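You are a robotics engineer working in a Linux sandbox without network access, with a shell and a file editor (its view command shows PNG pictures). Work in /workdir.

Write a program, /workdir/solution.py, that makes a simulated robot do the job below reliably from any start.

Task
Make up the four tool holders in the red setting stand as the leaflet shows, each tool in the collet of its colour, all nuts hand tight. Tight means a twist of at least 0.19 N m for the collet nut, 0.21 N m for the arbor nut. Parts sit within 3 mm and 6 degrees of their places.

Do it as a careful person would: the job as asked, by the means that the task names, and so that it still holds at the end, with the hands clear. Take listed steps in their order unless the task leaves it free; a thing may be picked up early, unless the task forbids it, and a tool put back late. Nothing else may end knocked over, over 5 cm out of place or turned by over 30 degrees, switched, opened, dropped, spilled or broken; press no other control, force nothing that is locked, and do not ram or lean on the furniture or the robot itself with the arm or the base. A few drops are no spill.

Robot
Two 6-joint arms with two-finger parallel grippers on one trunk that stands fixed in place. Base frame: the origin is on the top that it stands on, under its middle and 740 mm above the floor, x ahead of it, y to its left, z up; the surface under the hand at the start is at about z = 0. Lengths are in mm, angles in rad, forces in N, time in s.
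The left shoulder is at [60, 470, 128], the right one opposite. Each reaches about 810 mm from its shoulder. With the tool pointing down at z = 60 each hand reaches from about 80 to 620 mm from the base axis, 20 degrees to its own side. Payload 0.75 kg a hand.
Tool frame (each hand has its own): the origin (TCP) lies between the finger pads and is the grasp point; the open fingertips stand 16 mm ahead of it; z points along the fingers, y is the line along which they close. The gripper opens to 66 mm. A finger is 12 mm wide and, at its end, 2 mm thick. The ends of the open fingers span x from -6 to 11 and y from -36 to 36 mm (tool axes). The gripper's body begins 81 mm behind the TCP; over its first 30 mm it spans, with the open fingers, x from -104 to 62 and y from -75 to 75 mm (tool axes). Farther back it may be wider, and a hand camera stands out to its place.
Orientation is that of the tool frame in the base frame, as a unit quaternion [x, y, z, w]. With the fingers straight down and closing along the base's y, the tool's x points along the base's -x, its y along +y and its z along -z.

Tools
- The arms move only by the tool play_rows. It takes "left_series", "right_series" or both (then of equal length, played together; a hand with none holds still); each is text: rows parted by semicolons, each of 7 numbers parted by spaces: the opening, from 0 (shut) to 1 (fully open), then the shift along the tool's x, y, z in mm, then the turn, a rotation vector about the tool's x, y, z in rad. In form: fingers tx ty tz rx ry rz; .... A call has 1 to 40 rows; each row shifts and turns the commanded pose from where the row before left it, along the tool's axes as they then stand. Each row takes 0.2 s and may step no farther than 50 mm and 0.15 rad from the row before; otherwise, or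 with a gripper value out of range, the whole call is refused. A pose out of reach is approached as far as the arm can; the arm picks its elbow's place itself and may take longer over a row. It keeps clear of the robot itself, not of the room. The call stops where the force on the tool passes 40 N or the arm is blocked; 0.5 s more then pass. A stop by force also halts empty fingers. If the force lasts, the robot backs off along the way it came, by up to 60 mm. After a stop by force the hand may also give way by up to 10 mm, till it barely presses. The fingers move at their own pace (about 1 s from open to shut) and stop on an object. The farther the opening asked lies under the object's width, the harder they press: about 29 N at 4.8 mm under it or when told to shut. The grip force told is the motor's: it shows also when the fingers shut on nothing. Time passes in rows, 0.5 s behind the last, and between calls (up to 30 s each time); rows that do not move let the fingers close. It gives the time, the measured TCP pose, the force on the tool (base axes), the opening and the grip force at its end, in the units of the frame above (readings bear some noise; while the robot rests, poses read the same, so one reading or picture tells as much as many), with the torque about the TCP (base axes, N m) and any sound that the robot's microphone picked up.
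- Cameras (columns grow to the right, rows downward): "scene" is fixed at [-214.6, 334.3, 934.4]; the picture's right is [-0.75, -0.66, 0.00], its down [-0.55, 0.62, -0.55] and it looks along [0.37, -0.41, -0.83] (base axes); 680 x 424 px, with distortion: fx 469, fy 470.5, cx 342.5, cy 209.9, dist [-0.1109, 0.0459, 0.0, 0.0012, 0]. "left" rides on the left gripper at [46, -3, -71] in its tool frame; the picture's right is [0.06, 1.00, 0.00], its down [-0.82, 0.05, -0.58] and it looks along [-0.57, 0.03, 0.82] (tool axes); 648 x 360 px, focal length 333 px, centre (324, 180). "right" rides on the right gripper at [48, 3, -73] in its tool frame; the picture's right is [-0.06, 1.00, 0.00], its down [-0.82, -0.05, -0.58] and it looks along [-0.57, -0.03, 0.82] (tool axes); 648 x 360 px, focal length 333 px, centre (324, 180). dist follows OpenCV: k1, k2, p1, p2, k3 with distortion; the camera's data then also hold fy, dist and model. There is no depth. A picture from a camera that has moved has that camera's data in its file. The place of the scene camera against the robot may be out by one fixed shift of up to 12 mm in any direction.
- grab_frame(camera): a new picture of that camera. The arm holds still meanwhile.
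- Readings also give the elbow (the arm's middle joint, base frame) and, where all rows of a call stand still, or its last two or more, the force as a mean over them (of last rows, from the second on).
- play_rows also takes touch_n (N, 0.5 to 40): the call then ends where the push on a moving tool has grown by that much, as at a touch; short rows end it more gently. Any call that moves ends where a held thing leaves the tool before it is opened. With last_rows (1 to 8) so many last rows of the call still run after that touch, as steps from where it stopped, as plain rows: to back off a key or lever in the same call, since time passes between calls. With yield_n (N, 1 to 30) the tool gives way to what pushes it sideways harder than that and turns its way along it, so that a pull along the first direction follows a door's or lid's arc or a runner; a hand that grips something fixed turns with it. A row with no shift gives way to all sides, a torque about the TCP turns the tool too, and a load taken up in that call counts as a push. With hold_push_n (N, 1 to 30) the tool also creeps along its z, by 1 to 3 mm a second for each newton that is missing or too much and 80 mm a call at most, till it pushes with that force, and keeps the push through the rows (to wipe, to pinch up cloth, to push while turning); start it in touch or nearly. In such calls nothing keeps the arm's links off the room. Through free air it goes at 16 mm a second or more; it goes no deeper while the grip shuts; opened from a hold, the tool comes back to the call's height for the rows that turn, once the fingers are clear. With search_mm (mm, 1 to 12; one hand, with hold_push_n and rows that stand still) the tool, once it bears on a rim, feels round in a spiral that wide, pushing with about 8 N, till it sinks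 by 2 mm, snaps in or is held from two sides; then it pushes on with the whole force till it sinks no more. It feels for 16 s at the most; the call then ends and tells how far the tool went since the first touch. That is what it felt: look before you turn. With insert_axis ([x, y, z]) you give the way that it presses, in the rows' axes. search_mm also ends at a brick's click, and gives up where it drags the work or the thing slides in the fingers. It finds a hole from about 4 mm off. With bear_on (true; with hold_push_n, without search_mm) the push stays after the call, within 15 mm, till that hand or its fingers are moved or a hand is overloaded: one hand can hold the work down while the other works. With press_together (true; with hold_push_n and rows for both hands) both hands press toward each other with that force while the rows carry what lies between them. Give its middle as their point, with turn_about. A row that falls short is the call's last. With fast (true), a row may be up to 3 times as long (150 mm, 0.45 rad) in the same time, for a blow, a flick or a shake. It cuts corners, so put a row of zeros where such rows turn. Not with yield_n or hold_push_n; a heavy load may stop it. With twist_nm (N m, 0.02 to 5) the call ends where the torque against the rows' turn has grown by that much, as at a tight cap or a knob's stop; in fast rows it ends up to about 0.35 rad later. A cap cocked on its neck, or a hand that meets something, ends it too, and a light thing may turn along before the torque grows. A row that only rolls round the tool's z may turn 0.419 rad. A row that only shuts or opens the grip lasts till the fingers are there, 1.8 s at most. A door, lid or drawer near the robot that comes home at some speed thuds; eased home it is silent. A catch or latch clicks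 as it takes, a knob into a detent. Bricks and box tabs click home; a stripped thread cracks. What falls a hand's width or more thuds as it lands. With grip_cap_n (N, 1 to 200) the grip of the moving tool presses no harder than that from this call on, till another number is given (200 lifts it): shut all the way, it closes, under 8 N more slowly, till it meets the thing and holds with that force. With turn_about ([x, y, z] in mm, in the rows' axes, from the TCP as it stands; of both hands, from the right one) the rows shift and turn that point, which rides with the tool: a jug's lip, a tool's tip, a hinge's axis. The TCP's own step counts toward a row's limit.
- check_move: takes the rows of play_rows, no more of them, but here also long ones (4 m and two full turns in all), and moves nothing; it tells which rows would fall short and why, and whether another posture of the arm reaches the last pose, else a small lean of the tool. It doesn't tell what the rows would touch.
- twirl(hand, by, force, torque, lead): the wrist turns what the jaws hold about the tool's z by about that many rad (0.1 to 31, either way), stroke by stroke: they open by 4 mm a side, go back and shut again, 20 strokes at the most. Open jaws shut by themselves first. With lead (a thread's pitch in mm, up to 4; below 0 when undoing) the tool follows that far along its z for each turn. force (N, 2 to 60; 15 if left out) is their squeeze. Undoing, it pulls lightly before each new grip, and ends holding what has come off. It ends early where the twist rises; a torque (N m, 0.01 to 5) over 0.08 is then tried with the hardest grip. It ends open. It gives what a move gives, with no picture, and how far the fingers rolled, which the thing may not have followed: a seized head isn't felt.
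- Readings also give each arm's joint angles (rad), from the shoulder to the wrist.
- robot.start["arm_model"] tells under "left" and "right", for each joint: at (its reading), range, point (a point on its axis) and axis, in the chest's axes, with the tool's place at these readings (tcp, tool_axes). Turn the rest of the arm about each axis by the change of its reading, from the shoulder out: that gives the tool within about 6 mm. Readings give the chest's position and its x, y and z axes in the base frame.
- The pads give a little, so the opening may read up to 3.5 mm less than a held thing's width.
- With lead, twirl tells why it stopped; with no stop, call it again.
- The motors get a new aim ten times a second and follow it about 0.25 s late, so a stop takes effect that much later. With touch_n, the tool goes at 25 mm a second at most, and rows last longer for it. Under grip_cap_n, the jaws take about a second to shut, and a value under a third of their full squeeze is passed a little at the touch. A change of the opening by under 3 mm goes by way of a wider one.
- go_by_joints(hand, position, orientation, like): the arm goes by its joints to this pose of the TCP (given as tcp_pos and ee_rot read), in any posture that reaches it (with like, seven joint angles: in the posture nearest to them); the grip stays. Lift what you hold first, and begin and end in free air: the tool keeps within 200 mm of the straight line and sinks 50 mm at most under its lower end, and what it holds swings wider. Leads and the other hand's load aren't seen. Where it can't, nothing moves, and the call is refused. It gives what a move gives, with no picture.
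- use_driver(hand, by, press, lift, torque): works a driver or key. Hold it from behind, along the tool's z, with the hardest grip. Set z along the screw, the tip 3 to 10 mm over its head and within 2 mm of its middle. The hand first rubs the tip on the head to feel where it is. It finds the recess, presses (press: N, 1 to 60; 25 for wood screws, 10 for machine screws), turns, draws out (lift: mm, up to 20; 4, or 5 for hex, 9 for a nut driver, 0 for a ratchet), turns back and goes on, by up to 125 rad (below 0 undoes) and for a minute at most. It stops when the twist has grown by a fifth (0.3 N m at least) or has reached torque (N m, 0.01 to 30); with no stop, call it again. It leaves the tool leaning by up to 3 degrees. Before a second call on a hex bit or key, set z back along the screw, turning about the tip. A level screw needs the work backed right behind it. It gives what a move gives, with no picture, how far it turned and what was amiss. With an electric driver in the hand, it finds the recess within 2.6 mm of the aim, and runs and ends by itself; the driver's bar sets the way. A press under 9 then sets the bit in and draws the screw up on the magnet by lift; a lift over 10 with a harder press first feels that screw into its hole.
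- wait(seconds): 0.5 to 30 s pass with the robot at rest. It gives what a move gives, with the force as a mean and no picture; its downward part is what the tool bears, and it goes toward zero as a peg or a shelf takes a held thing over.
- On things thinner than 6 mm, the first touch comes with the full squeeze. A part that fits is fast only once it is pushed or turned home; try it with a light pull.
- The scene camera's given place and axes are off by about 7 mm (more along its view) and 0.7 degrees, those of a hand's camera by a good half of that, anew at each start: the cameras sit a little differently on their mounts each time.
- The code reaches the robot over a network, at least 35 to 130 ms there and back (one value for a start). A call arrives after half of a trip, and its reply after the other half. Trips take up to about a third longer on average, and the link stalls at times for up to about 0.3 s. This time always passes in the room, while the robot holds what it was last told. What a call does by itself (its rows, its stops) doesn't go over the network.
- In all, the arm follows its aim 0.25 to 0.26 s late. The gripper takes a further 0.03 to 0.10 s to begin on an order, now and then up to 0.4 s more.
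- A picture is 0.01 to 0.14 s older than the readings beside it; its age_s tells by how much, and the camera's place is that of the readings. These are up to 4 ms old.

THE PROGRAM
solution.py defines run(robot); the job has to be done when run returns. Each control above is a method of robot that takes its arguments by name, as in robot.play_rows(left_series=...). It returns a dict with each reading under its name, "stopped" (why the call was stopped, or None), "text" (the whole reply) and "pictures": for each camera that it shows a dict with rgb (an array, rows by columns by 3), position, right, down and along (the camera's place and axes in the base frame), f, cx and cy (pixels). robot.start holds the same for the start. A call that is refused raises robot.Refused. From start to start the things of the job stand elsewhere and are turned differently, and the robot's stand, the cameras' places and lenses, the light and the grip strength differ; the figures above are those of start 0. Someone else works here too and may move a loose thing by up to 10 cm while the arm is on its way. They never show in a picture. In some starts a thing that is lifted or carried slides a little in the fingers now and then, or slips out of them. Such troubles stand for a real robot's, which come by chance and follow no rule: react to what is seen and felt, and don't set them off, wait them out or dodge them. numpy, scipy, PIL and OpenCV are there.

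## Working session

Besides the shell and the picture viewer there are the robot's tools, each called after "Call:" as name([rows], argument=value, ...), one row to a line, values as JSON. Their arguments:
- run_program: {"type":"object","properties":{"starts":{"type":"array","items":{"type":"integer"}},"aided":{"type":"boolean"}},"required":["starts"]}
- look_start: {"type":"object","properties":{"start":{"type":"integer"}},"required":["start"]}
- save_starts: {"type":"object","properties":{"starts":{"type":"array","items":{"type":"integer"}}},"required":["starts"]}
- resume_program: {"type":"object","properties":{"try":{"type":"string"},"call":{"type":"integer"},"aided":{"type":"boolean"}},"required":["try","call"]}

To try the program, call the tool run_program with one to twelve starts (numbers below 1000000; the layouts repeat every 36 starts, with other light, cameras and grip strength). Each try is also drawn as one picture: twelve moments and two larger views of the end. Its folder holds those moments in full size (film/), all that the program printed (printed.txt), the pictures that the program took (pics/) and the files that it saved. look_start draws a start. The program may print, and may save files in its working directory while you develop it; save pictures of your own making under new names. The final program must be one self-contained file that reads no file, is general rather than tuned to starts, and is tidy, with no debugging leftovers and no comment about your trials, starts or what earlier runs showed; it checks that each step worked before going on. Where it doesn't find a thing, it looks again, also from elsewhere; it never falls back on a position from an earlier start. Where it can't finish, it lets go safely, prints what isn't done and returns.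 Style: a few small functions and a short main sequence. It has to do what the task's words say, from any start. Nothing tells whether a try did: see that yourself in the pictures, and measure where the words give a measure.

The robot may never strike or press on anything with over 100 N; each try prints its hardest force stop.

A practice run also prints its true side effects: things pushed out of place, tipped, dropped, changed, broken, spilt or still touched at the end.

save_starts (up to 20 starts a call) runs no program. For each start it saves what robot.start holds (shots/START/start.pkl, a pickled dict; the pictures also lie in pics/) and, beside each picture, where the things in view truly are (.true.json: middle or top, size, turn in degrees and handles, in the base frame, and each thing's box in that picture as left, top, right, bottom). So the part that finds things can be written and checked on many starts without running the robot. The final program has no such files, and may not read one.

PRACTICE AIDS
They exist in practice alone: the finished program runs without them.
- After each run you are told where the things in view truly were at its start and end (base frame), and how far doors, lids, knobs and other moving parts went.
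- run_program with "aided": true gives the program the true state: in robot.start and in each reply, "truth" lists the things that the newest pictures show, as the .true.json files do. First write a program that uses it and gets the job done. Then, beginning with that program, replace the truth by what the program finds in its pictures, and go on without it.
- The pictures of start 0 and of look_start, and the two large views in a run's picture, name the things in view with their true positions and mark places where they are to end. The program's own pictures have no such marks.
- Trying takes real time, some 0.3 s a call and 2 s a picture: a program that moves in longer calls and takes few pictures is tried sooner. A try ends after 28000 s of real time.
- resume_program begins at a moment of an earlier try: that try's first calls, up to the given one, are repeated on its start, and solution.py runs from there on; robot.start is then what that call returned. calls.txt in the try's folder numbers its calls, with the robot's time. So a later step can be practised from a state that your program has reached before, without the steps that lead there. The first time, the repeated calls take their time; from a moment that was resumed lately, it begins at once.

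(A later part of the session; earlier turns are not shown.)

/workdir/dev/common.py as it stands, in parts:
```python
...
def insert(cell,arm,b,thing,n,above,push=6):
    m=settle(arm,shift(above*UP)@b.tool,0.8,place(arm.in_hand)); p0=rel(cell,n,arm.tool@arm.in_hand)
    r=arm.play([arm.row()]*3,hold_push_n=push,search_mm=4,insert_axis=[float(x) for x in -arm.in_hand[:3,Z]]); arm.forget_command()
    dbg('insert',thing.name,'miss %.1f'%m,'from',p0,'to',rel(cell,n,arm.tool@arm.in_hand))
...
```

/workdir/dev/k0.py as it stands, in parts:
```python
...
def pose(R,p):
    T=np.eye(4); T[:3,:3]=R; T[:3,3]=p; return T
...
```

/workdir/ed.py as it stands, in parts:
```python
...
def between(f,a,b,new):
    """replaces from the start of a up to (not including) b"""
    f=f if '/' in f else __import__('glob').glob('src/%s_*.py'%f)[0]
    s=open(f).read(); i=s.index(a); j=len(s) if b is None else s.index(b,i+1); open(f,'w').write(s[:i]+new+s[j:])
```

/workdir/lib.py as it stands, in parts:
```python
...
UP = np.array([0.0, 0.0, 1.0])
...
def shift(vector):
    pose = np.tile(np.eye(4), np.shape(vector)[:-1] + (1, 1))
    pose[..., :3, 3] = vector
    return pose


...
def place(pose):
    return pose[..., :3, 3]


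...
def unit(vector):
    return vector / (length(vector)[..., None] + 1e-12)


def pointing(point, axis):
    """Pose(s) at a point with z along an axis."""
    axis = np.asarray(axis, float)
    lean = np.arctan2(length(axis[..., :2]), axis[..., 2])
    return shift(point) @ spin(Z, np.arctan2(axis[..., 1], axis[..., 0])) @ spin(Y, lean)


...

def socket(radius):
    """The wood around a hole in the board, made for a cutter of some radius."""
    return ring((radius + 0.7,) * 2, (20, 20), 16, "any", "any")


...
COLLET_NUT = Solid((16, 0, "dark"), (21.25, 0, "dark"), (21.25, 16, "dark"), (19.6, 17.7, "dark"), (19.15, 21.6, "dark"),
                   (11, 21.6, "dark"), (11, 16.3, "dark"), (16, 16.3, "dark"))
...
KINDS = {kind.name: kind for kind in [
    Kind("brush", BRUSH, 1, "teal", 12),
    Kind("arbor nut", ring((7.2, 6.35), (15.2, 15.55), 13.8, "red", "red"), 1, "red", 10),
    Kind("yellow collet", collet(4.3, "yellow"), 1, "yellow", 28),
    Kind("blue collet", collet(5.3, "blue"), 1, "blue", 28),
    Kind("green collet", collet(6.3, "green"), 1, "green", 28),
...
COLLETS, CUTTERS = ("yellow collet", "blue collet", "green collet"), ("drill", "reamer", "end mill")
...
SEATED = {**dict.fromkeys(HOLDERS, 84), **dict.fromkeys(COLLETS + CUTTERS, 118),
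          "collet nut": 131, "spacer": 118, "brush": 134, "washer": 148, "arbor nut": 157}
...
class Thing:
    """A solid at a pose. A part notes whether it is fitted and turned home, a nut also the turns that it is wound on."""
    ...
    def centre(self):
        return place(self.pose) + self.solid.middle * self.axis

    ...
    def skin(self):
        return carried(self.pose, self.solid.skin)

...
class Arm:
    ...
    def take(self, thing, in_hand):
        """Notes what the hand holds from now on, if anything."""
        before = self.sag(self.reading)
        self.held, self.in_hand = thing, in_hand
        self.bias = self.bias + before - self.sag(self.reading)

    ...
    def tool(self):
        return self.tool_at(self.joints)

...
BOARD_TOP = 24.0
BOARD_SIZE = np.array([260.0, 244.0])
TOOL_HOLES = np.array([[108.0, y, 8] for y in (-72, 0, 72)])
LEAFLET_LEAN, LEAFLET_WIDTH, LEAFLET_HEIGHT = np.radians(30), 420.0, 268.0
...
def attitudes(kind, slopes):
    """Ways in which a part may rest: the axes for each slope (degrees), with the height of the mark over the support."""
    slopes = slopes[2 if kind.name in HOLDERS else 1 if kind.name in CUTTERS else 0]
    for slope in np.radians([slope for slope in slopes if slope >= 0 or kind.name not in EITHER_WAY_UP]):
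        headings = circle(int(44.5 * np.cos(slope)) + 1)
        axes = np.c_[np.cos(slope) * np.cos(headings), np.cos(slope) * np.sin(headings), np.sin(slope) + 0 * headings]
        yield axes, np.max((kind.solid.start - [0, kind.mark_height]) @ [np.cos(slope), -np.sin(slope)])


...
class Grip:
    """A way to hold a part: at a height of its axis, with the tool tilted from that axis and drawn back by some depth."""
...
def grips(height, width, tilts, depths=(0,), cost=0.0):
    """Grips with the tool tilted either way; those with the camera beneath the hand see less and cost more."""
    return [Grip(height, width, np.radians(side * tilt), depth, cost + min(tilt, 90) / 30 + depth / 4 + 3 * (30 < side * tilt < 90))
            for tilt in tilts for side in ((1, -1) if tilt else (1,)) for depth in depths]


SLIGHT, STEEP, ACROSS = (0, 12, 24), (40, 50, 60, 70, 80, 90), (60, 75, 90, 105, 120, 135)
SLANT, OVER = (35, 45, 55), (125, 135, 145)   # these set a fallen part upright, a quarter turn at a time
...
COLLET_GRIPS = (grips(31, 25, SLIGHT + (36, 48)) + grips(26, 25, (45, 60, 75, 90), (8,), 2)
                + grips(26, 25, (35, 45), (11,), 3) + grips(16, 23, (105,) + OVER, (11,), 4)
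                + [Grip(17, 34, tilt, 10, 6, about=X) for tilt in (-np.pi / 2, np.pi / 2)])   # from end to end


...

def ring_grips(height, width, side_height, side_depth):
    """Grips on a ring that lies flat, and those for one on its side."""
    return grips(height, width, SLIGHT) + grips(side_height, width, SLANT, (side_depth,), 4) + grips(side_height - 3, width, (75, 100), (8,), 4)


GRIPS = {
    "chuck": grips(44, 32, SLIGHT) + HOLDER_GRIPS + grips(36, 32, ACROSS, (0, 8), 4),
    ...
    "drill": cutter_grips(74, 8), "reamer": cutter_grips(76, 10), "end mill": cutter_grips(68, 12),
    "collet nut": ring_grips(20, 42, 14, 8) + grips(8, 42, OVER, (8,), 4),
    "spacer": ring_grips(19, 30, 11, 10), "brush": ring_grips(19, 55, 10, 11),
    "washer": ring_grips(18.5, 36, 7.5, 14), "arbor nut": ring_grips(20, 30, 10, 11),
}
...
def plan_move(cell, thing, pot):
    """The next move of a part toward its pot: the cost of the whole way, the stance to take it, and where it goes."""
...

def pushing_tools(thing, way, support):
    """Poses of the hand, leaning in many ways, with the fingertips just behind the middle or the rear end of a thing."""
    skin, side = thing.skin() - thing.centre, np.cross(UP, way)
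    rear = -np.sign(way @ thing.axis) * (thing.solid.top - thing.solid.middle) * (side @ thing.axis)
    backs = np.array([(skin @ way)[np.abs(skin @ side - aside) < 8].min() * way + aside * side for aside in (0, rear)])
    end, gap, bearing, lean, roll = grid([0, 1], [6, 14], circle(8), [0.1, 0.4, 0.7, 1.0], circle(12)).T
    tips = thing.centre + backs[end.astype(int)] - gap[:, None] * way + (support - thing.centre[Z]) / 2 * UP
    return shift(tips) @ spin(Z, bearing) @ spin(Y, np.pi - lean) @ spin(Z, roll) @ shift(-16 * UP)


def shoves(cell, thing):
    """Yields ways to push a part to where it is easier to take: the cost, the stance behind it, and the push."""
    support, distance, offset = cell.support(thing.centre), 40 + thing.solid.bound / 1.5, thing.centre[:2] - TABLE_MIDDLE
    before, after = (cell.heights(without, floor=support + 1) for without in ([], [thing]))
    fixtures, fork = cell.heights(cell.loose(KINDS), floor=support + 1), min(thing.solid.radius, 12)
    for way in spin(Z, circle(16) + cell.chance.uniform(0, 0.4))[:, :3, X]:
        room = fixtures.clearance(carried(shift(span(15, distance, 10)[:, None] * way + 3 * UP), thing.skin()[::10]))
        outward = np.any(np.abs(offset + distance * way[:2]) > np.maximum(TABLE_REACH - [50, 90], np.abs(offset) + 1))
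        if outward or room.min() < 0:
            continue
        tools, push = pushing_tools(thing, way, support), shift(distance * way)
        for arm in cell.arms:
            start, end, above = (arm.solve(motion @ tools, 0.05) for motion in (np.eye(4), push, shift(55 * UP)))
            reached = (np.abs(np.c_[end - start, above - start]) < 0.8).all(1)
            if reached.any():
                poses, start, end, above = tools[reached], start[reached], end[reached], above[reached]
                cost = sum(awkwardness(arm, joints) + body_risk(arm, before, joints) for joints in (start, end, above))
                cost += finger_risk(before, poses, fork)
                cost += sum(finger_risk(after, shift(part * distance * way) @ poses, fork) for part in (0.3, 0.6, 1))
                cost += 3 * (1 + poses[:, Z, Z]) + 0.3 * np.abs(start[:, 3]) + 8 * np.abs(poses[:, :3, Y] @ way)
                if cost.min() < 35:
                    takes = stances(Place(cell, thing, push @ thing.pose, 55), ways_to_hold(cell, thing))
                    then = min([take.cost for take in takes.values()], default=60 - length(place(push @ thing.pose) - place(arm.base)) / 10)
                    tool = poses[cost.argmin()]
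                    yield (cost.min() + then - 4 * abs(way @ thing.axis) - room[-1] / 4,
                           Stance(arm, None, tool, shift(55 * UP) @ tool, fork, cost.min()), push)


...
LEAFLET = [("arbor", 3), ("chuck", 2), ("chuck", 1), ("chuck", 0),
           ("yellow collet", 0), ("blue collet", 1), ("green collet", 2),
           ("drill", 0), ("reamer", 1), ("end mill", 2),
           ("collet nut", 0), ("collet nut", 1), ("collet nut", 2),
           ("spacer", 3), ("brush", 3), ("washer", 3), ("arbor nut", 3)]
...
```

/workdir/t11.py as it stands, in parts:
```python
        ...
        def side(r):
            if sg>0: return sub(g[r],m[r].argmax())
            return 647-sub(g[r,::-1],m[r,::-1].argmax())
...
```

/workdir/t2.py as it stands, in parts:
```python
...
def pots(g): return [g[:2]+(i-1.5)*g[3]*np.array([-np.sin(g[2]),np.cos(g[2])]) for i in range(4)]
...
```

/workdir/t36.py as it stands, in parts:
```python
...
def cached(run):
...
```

```bash
cd /workdir && cat > tmp/e79.py <<'E'
import sys; sys.path.insert(0,'.'); from ed import *
sub('i','''SLIGHT, STEEP, ACROSS =''','''def end_grips(width, depths):
    """Grips from end to end, for a short part on its side."""
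    return [Grip(width / 2, width, tilt, depth, 6, about=X) for tilt in (-np.pi / 2, np.pi / 2) for depth in depths]


SLIGHT, STEEP, ACROSS =''')
sub('i','''(105,) + OVER, (11,), 4)
                + [Grip(17, 34, tilt, 10, 6, about=X) for tilt in (-np.pi / 2, np.pi / 2)])   # from end to end
''','''(105,) + OVER, (11,), 4) + end_grips(34, (10,)))
''')
between('i','def ring_grips(','GRIPS = {','''def ring_grips(height, width, thickness, side_height, side_depth):
    """Grips on a ring that lies flat, and those for one on its side."""
    return (grips(height, width, SLIGHT) + grips(side_height, width, SLANT, (side_depth,), 4)
            + grips(side_height - 3, width, (75, 100), (8,), 4) + end_grips(thickness, (0.45 * width,)))


''')
sub('i','ring_grips(20, 42, 14, 8)','ring_grips(20, 42, 22, 14, 8)')
sub('i','ring_grips(19, 30, 11, 10), "brush": ring_grips(19, 55, 10, 11)','ring_grips(19, 30, 16, 11, 10), "brush": ring_grips(19, 55, 14, 10, 11)')
sub('i','ring_grips(18.5, 36, 7.5, 14), "arbor nut": ring_grips(20, 30, 10, 11)','ring_grips(18.5, 36, 9, 7.5, 14), "arbor nut": ring_grips(20, 30, 14, 10, 11)')
sub('i','def pushing_tools(thing, way, support):','def pushing_tools(thing, way):')
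sub('i','''    tips = thing.centre + backs[end.astype(int)] - gap[:, None] * way + (support - thing.centre[Z]) / 2 * UP''','''    tips = thing.centre + backs[end.astype(int)] - gap[:, None] * way + 0.4 * skin[:, Z].min() * UP''')
sub('i','pushing_tools(thing, way, support), shift','pushing_tools(thing, way), shift')
sub('i','[:, None] * way + 3 * UP), thing.skin()[::10]','[:, None] * way + (2 + thing.solid.radius / 5) * UP), thing.skin()[::10]')
sub('h','''        yield axes, np.max((kind.solid.start - [0, kind.mark_height]) @ [np.cos(slope), -np.sin(slope)])''',
'''        sunk = SOCKET_DEPTH * (kind.name in CUTTERS and slope > 1.5)
        yield axes, np.max((kind.solid.start - [0, kind.mark_height]) @ [np.cos(slope), -np.sin(slope)]) - sunk''')
sub('b','''def socket(radius):''','''SOCKET_DEPTH = 16.0


def socket(radius):''')
sub('b','(20, 20), 16, "any"','(20, 20), SOCKET_DEPTH, "any"')
sub('g','[[108.0, y, 8] for','[[108.0, y, BOARD_TOP - SOCKET_DEPTH] for')
E
python tmp/e79.py; cat src/[a-z]_*.py > lib.py; cat > t93.py <<'E'
from t36 import *
run='030_start47'; cell,sv,views=cached(run); so=COLLET_NUT
done=[Thing(n,KINDS[n].solid,cell.pots[p].pose@shift(SEATED[n]*UP)) for n,p in LEAFLET[:12]]
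for d in done: d.fitted=True
for p,ax in (([283.69,130.82,25.66],[0.67,-0.72,0.18]),([282.08,132.58,27.12],[0.7,-0.71,0.12]),([281.44,132.15,22.84],[0.67,-0.72,0.17])):
    t=Thing('collet nut',so,pointing(np.array(p,float),unit(np.array(ax)))); cell.things=done+[t]
    t0=time.time(); c,take,where=plan_move(cell,t,cell.pots[2]); print(run,'plan',c,take and (take.cost,take.grip.height,take.grip.tilt,take.tool[:3,Z],place(where.pose),where.pose[:3,Z]),'%.1fs'%(time.time()-t0)); t0=time.time()
    for c,s,push in sorted(shoves(cell,t),key=lambda e:e[0])[:3]: print('   %.1f %.1f'%(c,s.cost),s.arm.side,place(push),place(s.tool),s.tool[:3,Z])
print([place(p.pose) for p in cell.rack_pots],[place(p.pose) for p in cell.pots])
E
python t93.py; cat t79.py
```

```text
030_start47 plan inf None 0.1s
030_start47 plan inf None 0.0s
030_start47 plan 51.07121985635217 (np.float64(23.225942833643877), 11.0, 1.5707963267948966, array([ 0.02, -0.21, -0.98]), array([112.36,  -7.64,  21.25]), array([0.71, 0.71, 0.  ])) 2.0s
[array([330., 254.,   0.]), array([419.23, 242.25,   0.  ]), array([318.25, 164.77,   0.  ]), array([407.48, 153.02,   0.  ])] [array([297.9 ,  58.48,   0.  ]), array([298.13, -26.52,   0.  ]), array([ 298.37, -111.52,    0.  ]), array([ 298.6 , -196.52,    0.  ])]
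# planner on fallen parts
from t36 import *
import multiprocessing as mp, collections
def one(run):
    cell,sv,_=cached(run); rng=np.random.default_rng(int(run.split('start')[1])); out=[]
    T=true_things(int(run.split('start')[1])%36)
    for name,slope in [('collet nut',0),('spacer',0),('brush',0),('arbor nut',0),('washer',0)]:
        k=[j[0] for j in LEAFLET].index(name); cell.things=[]
        for n,p in LEAFLET[:k]:
            t=Thing(n,KINDS[n].solid,cell.pots[p].pose@shift(SEATED[n]*UP)); t.fitted=True; cell.things.append(t)
        later={j[0] for j in LEAFLET[k+1:]}-{name}; cell.things+=[t for t in T if t.name in later]; H=cell.heights(); so=KINDS[name].solid
        for _ in range(4):
            while True:
                c=np.r_[rng.uniform([100,-450],[480,350]),0]; a=rng.uniform(0,6.3); s=np.radians(slope)
                t=Thing(name,so,pointing(c,[np.cos(s)*np.cos(a),np.cos(s)*np.sin(a),np.sin(s)])@shift(-so.middle*UP)); t.pose=shift((cell.support(c)-t.underside()-0.5)*UP)@t.pose
                if H.clearance(t.skin()[None]+1.5*UP)[0]>=0 and len(set(cell.on_board(t.skin())))==1: break
            cell.things.append(t); cost,take,where=plan_move(cell,t,cell.pots[LEAFLET[k][1]]); cell.things.remove(t)
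            out.append((name,slope,cost,t.centre,t.axis,run))
    return out
if __name__=='__main__':
    with mp.Pool(2) as P: R=sum(P.map(one,['023_start%d'%s for s in (9,13,14,15,16,17)],1),[])
    for key in dict.fromkeys(r[:2] for r in R):
        own=[r for r in R if r[:2]==key]; c=np.array([r[2] for r in own]); print(key,'no way',np.isinf(c).sum(),'of',len(c),'far',(c>43).sum()-np.isinf(c).sum(),'median',np.median(c).round(1),[(r[5][9:],r[3].round()) for r in own if np.isinf(r[2])][:4])
```

```bash
cd /workdir && ls && wc -l src/*.py && cat t93.py
```

```text
build.sh
crop.py
ctx.sh
dev
ed.py
final.py
last.sh
lg.sh
lib.py
lint.py
loads.py
mont.py
off.py
pics
rect.py
runs
shots
show.py
showlog.py
solution.py
src
start0
summ.py
t1.py
t10.py
t11.py
t12.py
t13.py
t14.py
t15.py
t16.py
t17.py
t18.py
t19.py
t2.py
t20.py
t21.py
t22.py
t23.py
t24.py
t25.py
t26.py
t27.py
t28.py
t29.py
t3.py
t30.py
t31.py
t32.py
t33.py
t34.py
t35.py
t36.py
t37.py
t38.py
t39.py
t4.py
t40.py
t41.py
t42.py
t43.py
t44.py
t45.py
t46.py
t47.py
t48.py
t49.py
t5.py
t50.py
t51.py
t52.py
t53.py
t54.py
t55.py
t56.py
t57.py
t58.py
t59.py
t6.py
t60.py
t61.py
t62.py
t63.py
t64.py
t65.py
t66.py
t67.py
t68.py
t69.py
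t7.py
t70.py
t71.py
t72.py
t73.py
t74.py
t75.py
t76.py
t77.py
t78.py
t79.py
t8.py
t80.py
t81.py
t82.py
t83.py
t84.py
t85.py
t86.py
t87.py
t88.py
t89.py
t9.py
t90.py
t91.py
t92.py
t93.py
tmp
truths.py
   104 src/a_geometry.py
   242 src/b_solids.py
   224 src/c_vision.py
   226 src/d_arm.py
   219 src/e_room.py
   290 src/f_cell.py
    95 src/g_find.py
   276 src/h_parts.py
   246 src/i_plan.py
   561 src/j_work.py
  2483 total
from t36 import *
run='030_start47'; cell,sv,views=cached(run); so=COLLET_NUT
done=[Thing(n,KINDS[n].solid,cell.pots[p].pose@shift(SEATED[n]*UP)) for n,p in LEAFLET[:12]]
for d in done: d.fitted=True
for p,ax in (([283.69,130.82,25.66],[0.67,-0.72,0.18]),([282.08,132.58,27.12],[0.7,-0.71,0.12]),([281.44,132.15,22.84],[0.67,-0.72,0.17])):
    t=Thing('collet nut',so,pointing(np.array(p,float),unit(np.array(ax)))); cell.things=done+[t]
    t0=time.time(); c,take,where=plan_move(cell,t,cell.pots[2]); print(run,'plan',c,take and (take.cost,take.grip.height,take.grip.tilt,take.tool[:3,Z],place(where.pose),where.pose[:3,Z]),'%.1fs'%(time.time()-t0)); t0=time.time()
    for c,s,push in sorted(shoves(cell,t),key=lambda e:e[0])[:3]: print('   %.1f %.1f'%(c,s.cost),s.arm.side,place(push),place(s.tool),s.tool[:3,Z])
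print([place(p.pose) for p in cell.rack_pots],[place(p.pose) for p in cell.pots])
```

```bash
cd /workdir && cat src/j_work.py
```

```text
# ---------------------------------------------------------------- looking closely

def measured(cell, views, thing):
    """A thing as near views show it, and the match. On a pot it may stand higher or lower than was thought."""
    stacked = any(thing in cell.column(pot.centre) for pot in cell.pots)
    doubt = doubt_of(0.03, [1.5, 1.5, 4]) if stacked else resting_doubt(thing)
    starts = [thing.at(shift(lift * UP) @ thing.pose) for lift in ((0, -4, 4, 8) if stacked else (0,))]
    seen, match = max((fitted(views, start, cell.around([thing]), doubt, NEAR_WINDOWS) for start in starts), key=lambda entry: entry[1])
    in_socket = seen.name in CUTTERS and seen.axis[Z] > 0.95
    seen.pose = shift(max(0, cell.support(seen.centre) - 0.5 - seen.underside()) * (not in_socket) * UP) @ seen.pose
    dbg("look", thing.name, "pic", [view.n for view in views], "match %.2f" % match, seen.centre - thing.centre, "at", place(seen.pose), seen.axis)
    return seen, match


def end_for_end(thing):
    """A thing turned about its mark, so that it points the other way."""
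    return thing.at(thing.pose @ shift(2 * KINDS[thing.name].mark_height * UP) @ spin(X, np.pi))


def cutter_merit(view, cutter):
    """How clearly a view shows a lying cutter's shank, band and flutes in this order, wherever along its axis."""
    side, solid, turns = unit(np.cross(cutter.axis, view.eye - cutter.mark)), cutter.solid, span(-0.9, 0.9, 0.2)[:, None]
    heights, facing = span(-15, solid.top + 15, 0.5), np.sin(turns) * side + np.cos(turns) * np.cross(side, cutter.axis)
    strip = sample(view.rgb, view.project(place(cutter.pose) + heights[:, None, None] * cutter.axis + solid.radius * facing)).astype(float)
    steps = np.interp(span(-12, 12, 0.5)[:, None] + [0, *BAND, solid.top], heights[2:-2], length(strip[4:] - strip[:-4]).mean(1))
    fluted = likeness(view.hsv(strip), solid.material[-3]).mean(1) * (np.abs(heights - 47) < 40) * np.sign(heights - 47)
    return np.log(steps + 5).sum(1).max() + 20 * fluted.mean()


def inspect(cell, arms, thing):
    """Looks at a thing from close by and notes how it stands. One that is gone is sought anew."""
    views = []
    while len(views) < 3:
        views.append(look_at(cell, arms, thing, 0.6 if thing.axis[Z] > 0.95 else 0.9, views))
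        seen, match = measured(cell, views[-1:], thing)
        if match > FOUND:
            if thing.name in CUTTERS and abs(seen.axis[Z]) < 0.7:
                dbg("merit %.2f reversed %.2f" % (cutter_merit(views[-1], seen), cutter_merit(views[-1], end_for_end(seen))))
                seen = max(seen, end_for_end(seen), key=lambda option: cutter_merit(views[-1], option))
            thing.pose = seen.pose
            trn(thing)
            return views[-1]
    trn(thing)
    cell.forget(thing, thing.centre)
    seek_missing(cell, earlier=views)
    raise Trouble("the %s was not where it had been" % thing.name)


def tell_holders_apart(cell):
    """Looks at the holders from close by: which are real, which way round they lie and which is the arbor."""
    readings = []
    for thing in cell.loose(HOLDERS):
        try:
            view = look_at(cell, cell.arms, thing, 0.9)
        except Trouble:
            continue
        cell.things.remove(thing)
        fits = {name: max((measured(cell, [view], Thing(name, KINDS[name].solid, pose)) for pose in (thing.pose, end_for_end(thing).pose)),
                          key=lambda entry: entry[1]) for name in HOLDERS}
        best, match = max(fits.values(), key=lambda entry: entry[1])
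        if match > FOUND and not overlap(best, cell.things):
            cell.things.append(best)
            readings.append((fits["arbor"][1] - fits["chuck"][1], best, fits))
    for rank, (lead, best, fits) in enumerate(sorted(readings, key=lambda entry: -entry[0])):
        cell.things.remove(best)
        name = "arbor" if rank == 0 and (lead > 0 or len(readings) == 4) else "chuck"
        cell.things.append(fits[name][0])
        dbg("holder", name, "lead %.2f" % lead, fits[name][0].centre)


def fit_load(view, arm, starts, doubt):
    """The motion of the held part, in the tool's frame, that fits a view best, and the share of its edges found."""
    fits = []
    for twist in starts:
        start = view.tool @ from_twist(twist)
        pose, _, share = fit_edges([view], [arm.held.at(start @ arm.in_hand)], [], start, doubt, NEAR_WINDOWS)
        fits.append((inverse(view.tool) @ pose, share - 0.03 * length(twist * [2, 1, 2, 0.1, 0.1, 0.1])))
    return max(fits, key=lambda entry: entry[1])


def look_at_load(arm):
    """Measures how the part sits in the hand, where it may have swung or slid. Returns the view."""
    if not arm.holds():
        raise Trouble("the %s has slipped out" % arm.held.name)
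    view, name, none = arm.look(), arm.held.name, [0]
    swings = span(-0.3, 0.3, 0.1) if name in HOLDERS else (0, -0.15, 0.15) if name in COLLETS else none
    doubt = doubt_of([0.01, 0.08 if len(swings) > 1 else 0.005, 0.01], [2, 0.5, 2])
    motion, share = fit_load(view, arm, grid(none, swings, none, none, none, none), doubt)
    if share < 0.42 and name not in CUTTERS:
        swings, slides = span(-1.2, 1.2, 0.12) if name in HOLDERS else span(-0.45, 0.45, 0.15), (-6, 0, 6)
        wider = fit_load(view, arm, grid(none, swings, none, slides, none, slides), doubt_of([0.05, 0.08, 0.05], [3, 0.5, 3]))
        dbg("wider %.2f -> %.2f" % (share, wider[1]))
        motion, share = wider if wider[1] > share + (0.05 if name in HOLDERS else 0.2) else (motion, share)
    dbg("load", name, "pic", view.n, "share %.2f gap %.1f" % (share, arm.gap), to_twist(motion) * [57, 57, 57, 1, 1, 1])
    if share > 0.25:
        arm.in_hand = motion @ arm.in_hand
    elif name in HOLDERS:
        raise Trouble("the %s does not show in the hand" % name)
    dbg("believed", arm.load.centre, "tilt %.1f" % np.degrees(np.arccos(arm.load.axis[Z])))
    trn(arm.load)
    return view


def sighted(view, where, load):
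    """The pose of a place as this view has it; that takes out what is left of the arm's errors."""
    pose, _, share = fit_edges([view], where.column, [load], where.pose, doubt_of(0.002, [2, 2, 1]), (10, 6, 3, 2))
    dbg("target share %.2f" % share, place(pose) - place(where.pose))
    return pose if share > 0.2 else where.pose


# ---------------------------------------------------------------- taking and giving

def close_to(arm):
    return lambda joints: 2 * length(joints - arm.joints)


def centred(held):
    """The pose of a part in the hand once the flat pads have closed on its sides or on its ends."""
    endwise = abs(held.axis[Y]) > 0.7
    axis = unit(held.axis * ([0, 1, 0] if endwise else [1, 0, 1]))
    return pointing(held.centre * [1, 0, 1], axis) @ shift(-held.solid.middle * UP)


def approach(cell, thing, plan, earlier=()):
    """Brings the open fingers around a part, with a last look from above it. Returns the tool's pose there."""
    arm, planned = plan.arm, thing.at(thing.pose)
    arm.opening = OPEN
    view = cell.look_from(arm, arm.solve(plan.hover))
    if thing.name not in CUTTERS and view.shows(view.project(thing.mark)) and measured(cell, [view], thing)[1] < ABSENT:
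        earlier, view = (), inspect(cell, [arm], thing)
        if length(thing.centre - planned.centre) > 6:
            raise Trouble("the %s has moved" % thing.name)
        cell.move(arm, arm.solve(plan.hover))
    thing.pose = measured(cell, [*earlier, view], thing)[0].pose
    tool = thing.pose @ inverse(planned.pose) @ plan.tool
    arm.opening = plan.opening
    settle(arm, shift(min(30, thing.top() - thing.underside() + 5) * UP) @ tool, 2.0)
    if settle(arm, tool, 1.5, step=8) > 4:
        raise Trouble("the fingers do not get around the %s" % thing.name)
    return tool


def close_on(arm, thing, grip):
    arm.grip = grip
    arm.set_opening(0)
    dbg("gripped", thing.name, arm.side, "h %.0f tilt %.0f gap %.1f" % (grip.height, np.degrees(grip.tilt), arm.gap))
    if not arm.holds():
        raise Trouble("the fingers missed the %s" % thing.name)


def pick(cell, thing, plan, view):
    arm = plan.arm
    tool = approach(cell, thing, plan, [view] if view.arm is arm else [])
    try:
        close_on(arm, thing, plan.grip)
    except Trouble:
        cell.forget(thing, thing.centre)
        raise
    cell.vain_tries.clear()
    arm.take(thing, centred(thing.at(inverse(arm.tool) @ thing.pose)))
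    for hole in cell.column(thing.foot):
        if hole in cell.sockets and thing.name in CUTTERS:
            hole.solid, hole.pose[:2, 3] = socket(thing.solid.radius), arm.load.foot[:2]
    thing.pose = None
    glide(arm, tool @ inverse(plan.tool) @ plan.hover, 10)
    look_at_load(arm)


def shove(cell, thing):
    """Pushes a part that cannot be taken where it lies, with the fingers as a fork. It is then sought anew."""
    _, plan, push = min(shoves(cell, thing), key=lambda option: option[0], default=(None, None, None))
    if plan is None:
        cell.forget(thing, thing.centre)
        raise Trouble("there is no way to take the %s" % thing.name)
    dbg("SHOVE", thing.name, plan.arm.side, "cost %.1f" % plan.cost, place(push), "tool", place(plan.tool), plan.tool[:3, Z])
    cell.move(plan.arm, plan.arm.solve(plan.hover))
    plan.arm.set_opening(plan.opening)
    cell.forget(thing, place(push) + thing.centre)
    if settle(plan.arm, plan.tool, 2.0, step=8) < 8:
        glide(plan.arm, push @ plan.tool, 5, free=False)
        glide(plan.arm, shift(-10 * unit(place(push))) @ push @ plan.tool, 5)
    lift_to(plan.arm, plan.hover[Z, 3], 10)
    trn(thing)


def giving_stance(arm, where, prefer):
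    plan = stance(arm, arm.grip, where, arm.in_hand, prefer)
    if plan is None:
        raise Trouble("the %s cannot be given as it is held" % arm.held.name)
    return plan


def carry(cell, arm, where):
    """Takes the held part over a place and sights on that. Returns the stance for giving it there."""
    wound_back = arm.held.name in NUTS and where.column
    plan = giving_stance(arm, where, lambda joints: 3 * np.abs(joints[:, 5] + 2.3) if wound_back else 0.1 * np.abs(joints[:, 5]))
    for _ in range(4):
        cell.move(arm, arm.solve(plan.hover), 0.6 if arm.held.name in HOLDERS else 0.9)
        before = arm.in_hand
        view = look_at_load(arm)
        plan = giving_stance(arm, where, close_to(arm))
        if before[:3, Z] @ arm.in_hand[:3, Z] > 0.998:
            break
    if where.column:
        plan.move_by(sighted(view, where, arm.load) @ inverse(where.pose))
    return plan


def slide_in(arm, plan, where):
    """Lowers the held part step by step. Where it is held up, it feels for its hole. Tells whether it got down."""
    def miss():
        return place(arm.load.pose) - place(plan.tool @ arm.in_hand)

    down = 8 if arm.held.name in COLLETS + CUTTERS else 4.5
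    for _ in range(10):
        level = miss()[Z] - 10 if miss()[Z] > 13 else 0
        glide(arm, plan.raised(level), 5, free=False)
        dbg("slid to %.0f" % level, miss())
        if miss()[Z] > max(level + 4.5, down) and where.column:
            arm.play([arm.row()] * 3, hold_push_n=6, search_mm=4, insert_axis=(-arm.in_hand[:3, Z]).tolist())
            dbg("felt in", miss())
            level = level if miss()[Z] > down else 0
        if miss()[Z] > max(level + 4.5, down) or miss()[Z] < -8 or length(miss()[:2]) > (7 if level else 13):
            return False
        if level == 0:
            return True
    return False


def lower_holder(arm, plan, where, foot):
    """Lowers a holder's taper into a pot. A holder that meets the rim swings in the fingers, so that is checked on the way."""
    before = arm.in_hand
    if settle(arm, plan.raised(where.mouth - 15), 2.0, foot, 6) > 6:
        return False
    look_at_load(arm)
    plan.move_by(plan.tool @ before @ inverse(plan.tool @ arm.in_hand))
    return before[:3, Z] @ arm.in_hand[:3, Z] > np.cos(0.1) and settle(arm, plan.tool, 1.5, step=8) < 5


def peck(arm, plan, where, foot):
    """Tries a cutter on its hole at spots around the aim. It is lifted in between, since rubbing would swing it in the fingers."""
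    ahead = unit(np.cross(plan.tool[:3, Y], UP))
    for out, aside in ((0, 0), (1.7, 0), (-1.7, 0), (0, 1.5), (0, -1.5), (3.2, 0), (-3.2, 0)):
        aim = shift(out * ahead + aside * plan.tool[:3, Y])
        settle(arm, aim @ plan.raised(where.mouth + 5), 0.9, foot)
        glide(arm, aim @ plan.raised(where.mouth - 12), 3, free=False)
        dbg("peck", out, aside, place(arm.load.pose) - place(plan.tool @ arm.in_hand))
        if place(arm.load.pose)[Z] < place(where.pose)[Z] + where.mouth - 6.5:
            plan.move_by(aim)
            return True
    return False


def lower(arm, plan, where):
    """Takes the held part from above its place down into it. Tells whether it got there."""
    name, foot = arm.held.name, arm.held.at(arm.in_hand).foot
    if name in CUTTERS and where.column:
        return peck(arm, plan, where, foot) and slide_in(arm, plan, where)
    if settle(arm, plan.raised(where.mouth + 4), 2.0 if name in HOLDERS else 0.9, foot) > 4:
        return False
    if name in HOLDERS and where.column:
        return lower_holder(arm, plan, where, foot)
    if name == "collet nut" and where.column:
        settle(arm, plan.raised(10), 0.9, foot, 10)
    return slide_in(arm, plan, where)


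def let_go(arm, plan, where):
    thing = arm.held
    arm.release(plan.opening + 2 * max(0, length((place(arm.tool) - place(plan.tool))[:2]) - 3))
    arm.take(None, None)
    dbg("let go", place(arm.tool) - place(plan.tool))
    drop = LET_GO[thing.name] - SEATED[thing.name] - KEY_HEIGHT * (thing.name in HOLDERS)
    thing.pose = shift(-drop * bool(where.column) * UP) @ where.pose


def lift_to(arm, height, step=15.0, free=True):
    """Moves the tool straight up toward a height, as far as the arm reaches."""
    poses = shift(np.linspace(0, height - arm.tool[Z, 3], 20)[:, None] * UP) @ arm.tool
    glide(arm, poses[max(np.flatnonzero(~np.isnan(arm.solve(poses)[:, 0])), default=0)], step, free)


def deliver(cell, arm, where):
    """Puts the held part in a place. A nut is screwed on there."""
    for _ in range(3):
        plan = carry(cell, arm, where)
        if lower(arm, plan, where):
            break
        dbg("not in", place(inverse(where.pose) @ arm.load.pose))
        trn(arm.load)
        lift_to(arm, plan.hover[Z, 3], 8, False)
    else:
        raise Trouble("the %s does not go in" % arm.held.name)
    dbg("put at", place(inverse(where.pose) @ arm.load.pose))
    trn(arm.load)
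    if arm.held.name in NUTS and where.column:
        nut = arm.held
        nut.pose = plan.tool @ arm.in_hand
        arm.take(None, None)
        screw_on(arm, nut)
        lift_to(arm, plan.hover[Z, 3])
    else:
        let_go(arm, plan, where)
        glide(arm, plan.raised(25))
        arm.opening = OPEN
        glide(arm, plan.hover)


# ---------------------------------------------------------------- turning

NUT_PITCH, WRIST_END = 1.5, 2.8
# Twist read at the wrist (N m), with about 0.1 of its own friction: the aim, and the least that counts as tight.
TWIST_AIM, TWIST_LEAST = 0.45, 0.33


def centre_on(arm, nut):
    heading = spin(Z, np.arctan2(arm.tool[Y, X], arm.tool[X, X]))
    if settle(arm, shift(place(nut.pose) + GRIPS[nut.name][0].height * UP) @ heading @ spin(X, np.pi)) > 4:
        raise Trouble("the fingers do not get around the %s" % nut.name)


def regrip(arm, nut, way):
    """Winds the open hand back and closes it on a nut, with the wrist's axis on the nut's."""
    if length((place(arm.tool) - place(nut.pose))[:2]) > 4:
        centre_on(arm, nut)
    arm.roll(-way * WRIST_END - arm.reading[5])
    centre_on(arm, nut)
    close_on(arm, nut, GRIPS[nut.name][0])


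def stroke(arm, nut, way, twist):
    """Turns a nut on (way 1) or off (way -1) as far as the wrist goes, and lets go. Tells whether the twist stopped it."""
    if arm.opening > 0:
        regrip(arm, nut, way)
    glide(arm, shift(-(1 + 2.5 * way) * UP) @ arm.tool, free=False)
    before = arm.reading[5]
    stopped = arm.roll(way * WRIST_END - before, 0.2, twist_nm=twist)
    nut.wound = max(nut.wound + (arm.reading[5] - before) / (2 * np.pi), 0)
    dbg("stroke, wound %.2f" % nut.wound, stopped, place(arm.tool) - place(nut.pose), "gap", arm.gap)
    nut.pose[Z, 3] = max(LET_GO[nut.name] - NUT_PITCH * nut.wound, SEATED[nut.name])
    arm.release(arm.grip.width + 14)
    dbg("  released", place(arm.tool) - place(nut.pose))
    trn(nut)
    return stopped


def tighten(arm, nut):
    """Turns a nut on in small steps, which never run back, and lets go. Tells whether it bore enough twist."""
    regrip(arm, nut, 1)
    twists = [0.0]
    while len(twists) < 16 and twists[-1] < TWIST_AIM:
        arm.roll(0.04, 0.025)
        twists.append(-arm.torque @ arm.told[:3, Z])
    dbg("tighten", np.array(twists), "gap", arm.gap)
    arm.release(arm.grip.width + 14)
    trn(nut)
    return max(twists) > TWIST_LEAST


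def screw_on(arm, nut):
    for _ in range(14):
        if stroke(arm, nut, 1, 0.25) and tighten(arm, nut):
            nut.turned = True
            return
    raise Trouble("the %s does not get tight" % nut.name)


def screw_off(arm, nut):
    """Turns a nut back till it lies loose on the end of its thread."""
    for _ in range(int(nut.wound * np.pi / WRIST_END) + 2):
        stroke(arm, nut, -1, 2.0)
    nut.wound = 0.0


def turn_onto_keys(arm, holder):
    """Turns a holder in its pot, bearing down lightly, till the pot's keys drop into its slots."""
    close_on(arm, holder, GRIPS[holder.name][0])
    roll = arm.row(np.array([0, 0, -0.14 * np.sign(arm.joints[5]), 0, 0, 0]))
    arm.play([arm.row()] * 3 + [roll] * 25, twist_nm=0.25, hold_push_n=4)
    arm.release(OPEN)
    dbg("keyed, released", place(arm.tool) - place(holder.pose))
    holder.pose, holder.turned = shift((SEATED[holder.name] - place(holder.pose)[Z]) * UP) @ holder.pose, True


def turn(cell, thing, action):
    """Brings the handier arm's fingers around an upright part, with the wrist wound up, and lets it turn the part."""
    where = Place(cell, thing, thing.pose, 45)
    plans = [stance(arm, GRIPS[thing.name][0], where, prefer=lambda joints: 20 * (np.abs(joints[:, 5]) < 0.9)) for arm in cell.arms]
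    if not any(plans):
        raise Trouble("no arm can turn the %s" % thing.name)
    plan = min(filter(None, plans), key=lambda plan: plan.cost + effort(plan.arm, plan.arm.solve(plan.hover)))
    approach(cell, thing, plan)
    action(plan.arm, thing)
    lift_to(plan.arm, plan.hover[Z, 3])


# ---------------------------------------------------------------- the job

def rise(arm, height):
    try:
        glide(arm, arm.tool_at(raised(arm, arm.joints, height)), 10, free=False)
    except Trouble:
        arm.play([arm.row(np.r_[0, 0, 0, 10 * arm.tool[Z, :3]])] * 3)
        arm.forget_command()


def set_down(cell, arm):
    """Puts the held part wherever it can wait."""
    places = [Place(cell, arm.held, pose, 45) for pose in resting_poses(cell, arm.held)]
    options = [(plan.cost, where) for where in places if (plan := stance(arm, arm.grip, where, arm.in_hand))]
    if not options:
        raise Trouble("there is no place for the %s" % arm.held.name)
    deliver(cell, arm, min(options, key=lambda option: option[0])[1])


def lay_down(cell, arm):
    """Lowers the held part onto a free spot of the table, however it hangs in the fingers."""
    spots = np.array(table_spots(cell, arm.held, 6)).reshape(-1, 1, 1, 3)
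    tools = (shift(spots + 150 * UP) @ spin(Z, circle(12))[:, None] @ spin(Y, np.pi + np.array([0.5, 0, -0.6, -1.1]))).reshape(-1, 4, 4)
    joints = arm.solve(tools, 0.1)
    cost = 5 * np.abs((tools @ arm.in_hand)[:, Z, Z]) * (arm.held.name in HOLDERS + CUTTERS) + effort(arm, joints) / 3
    cost += 0 * arm.solve(shift(-130 * UP) @ tools)[:, 0] + 10 * (arm_clearance(arm, cell.heights(), np.nan_to_num(joints), OPEN) < 25)
    if np.isfinite(cost).any():
        cell.move(arm, joints[np.nanargmin(cost)], 0.6)
    descend(arm)


def recover(cell, arm):
    """Frees a hand after a mishap and lifts it clear."""
    arm.play([arm.row()] * 2)
    for way_down in (set_down, lay_down):
        if arm.held is not None and arm.holds():
            try:
                rise(arm, 50)
                way_down(cell, arm)
            except Trouble as trouble:
                dbg("TROUBLE in recover", trouble)
                print("Putting down:", trouble)
    if arm.held is not None:
        cell.forget(arm.held, arm.load.centre)
    arm.release(max(arm.opening, arm.gap + 12))
    arm.take(None, None)
    rise(arm, 50)


def best_move(cell, name, pot):
    """The loose part of a kind that gets to a pot most easily, with the plan for its next move."""
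    plans = [(plan_move(cell, thing, pot), thing) for thing in cell.loose([name])]
    return min(plans, key=lambda entry: entry[0][0], default=((np.inf, None, None), None))


def move_on(cell, name, pot):
    """Moves a part into its pot, or to a place from which it can get there."""
    seek_missing(cell, name)
    (_, take, _), thing = best_move(cell, name, pot)
    if thing is None:
        raise Trouble("the %s is not to be found" % name)
    view = inspect(cell, cell.arms if take is None else [take.arm], thing)
    cost, take, where = plan_move(cell, thing, pot)
    cell.vain_tries.append(thing.centre)
    if take is None or cell.tries_at(thing) % (4 if take.cost < 20 else 3) == 0 and not cell.column(thing.foot, [thing]):
        return shove(cell, thing)
    dbg("PLAN", name, "cost %.1f take %.1f" % (cost, take.cost), "from", thing.centre, "to", place(where.pose), where.pose[:3, Z])
    if thing.wound:
        return turn(cell, thing, screw_off)
    thing.turned = False
    pick(cell, thing, take, view)
    deliver(cell, take.arm, where)


def seated(cell, thing, pot):
    """Turns a part home where that is needed, and checks by a look that it sits in its place."""
    if thing.name in HOLDERS + NUTS and not thing.turned:
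        turn(cell, thing, turn_onto_keys if thing.name in HOLDERS else screw_on)
    inspect(cell, cell.arms, thing)
    seat = pot.pose @ shift(SEATED[thing.name] * UP)
    dbg("SEAT", thing.name, place(thing.pose) - place(seat), "tilt %.1f" % np.degrees(np.arccos(thing.axis[Z])))
    jammed = thing.name in NUTS and NUT_PITCH * thing.wound < LET_GO[thing.name] - SEATED[thing.name] - 3.5
    if length(place(thing.pose) - place(seat)) < 4 and thing.axis[Z] > np.cos(0.1) and not jammed:
        thing.pose, thing.fitted = seat, True
    return thing.fitted


def free_hands(cell):
    for arm in cell.arms:
        if not cell.parked(arm) or arm.held is not None:
            recover(cell, arm)


def persist(cell, tries, step, *arguments):
    """Repeats a step till it reports success. After a mishap the hands are freed first."""
    for _ in range(tries):
        try:
            if step(cell, *arguments):
                return True
        except Trouble as trouble:
            dbg("TROUBLE", trouble)
            print("Starting over:", trouble)
            free_hands(cell)
    return False


def prepare(cell):
    """Calibrates the arms and finds the fixtures and the parts."""
    cell.things = []
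    views = [view for arm in cell.arms for view in calibrate(cell, arm)]
    survey(cell, views)
    checkpoint(cell, "survey")
    tell_holders_apart(cell)
    seek_missing(cell, earlier=views)
    return True


def advance(cell, name, pot):
    """Takes a part of a kind one move nearer to its place on a pot. Tells whether one sits there now."""
    if any(seated(cell, thing, pot) for thing in cell.column(pot.centre) if thing.name == name):
        return True
    move_on(cell, name, pot)
    return False


def hardship(cell, name, number):
    """How awkward it is to take the next part for a pot; below some level all are alike."""
    take = best_move(cell, name, cell.pots[number])[0][1]
    return np.inf if take is None else max(take.cost, 8)


def assemble(cell, to_do):
    """Fits the parts in the leaflet's order, as far as it can. Of the holders, those that lie free go first."""
    while to_do:
        holders = [job for job in to_do if job[0] in HOLDERS]
        name, number = min(holders, key=lambda job: hardship(cell, *job)) if len(holders) > 1 else to_do[0]
        if not persist(cell, 40, advance, name, cell.pots[number]):
            return
        to_do.remove((name, number))
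        dbg("DONE", name, number)


def withdraw(cell):
    for arm in cell.arms:
        cell.park(arm)
    return True


# Each part with the number of its pot, T4 being the first.
LEAFLET = [("arbor", 3), ("chuck", 2), ("chuck", 1), ("chuck", 0),
           ("yellow collet", 0), ("blue collet", 1), ("green collet", 2),
           ("drill", 0), ("reamer", 1), ("end mill", 2),
           ("collet nut", 0), ("collet nut", 1), ("collet nut", 2),
           ("spacer", 3), ("brush", 3), ("washer", 3), ("arbor nut", 3)]


def run(robot):
    cell, to_do = Cell(robot), list(LEAFLET)
    if persist(cell, 3, prepare):
        assemble(cell, to_do)
    persist(cell, 3, withdraw)
    if to_do:
        print("Not done:", ", ".join(f"{name} at T{number + 4}" for name, number in to_do))
    else:
        print("All four holders are made up.")
```

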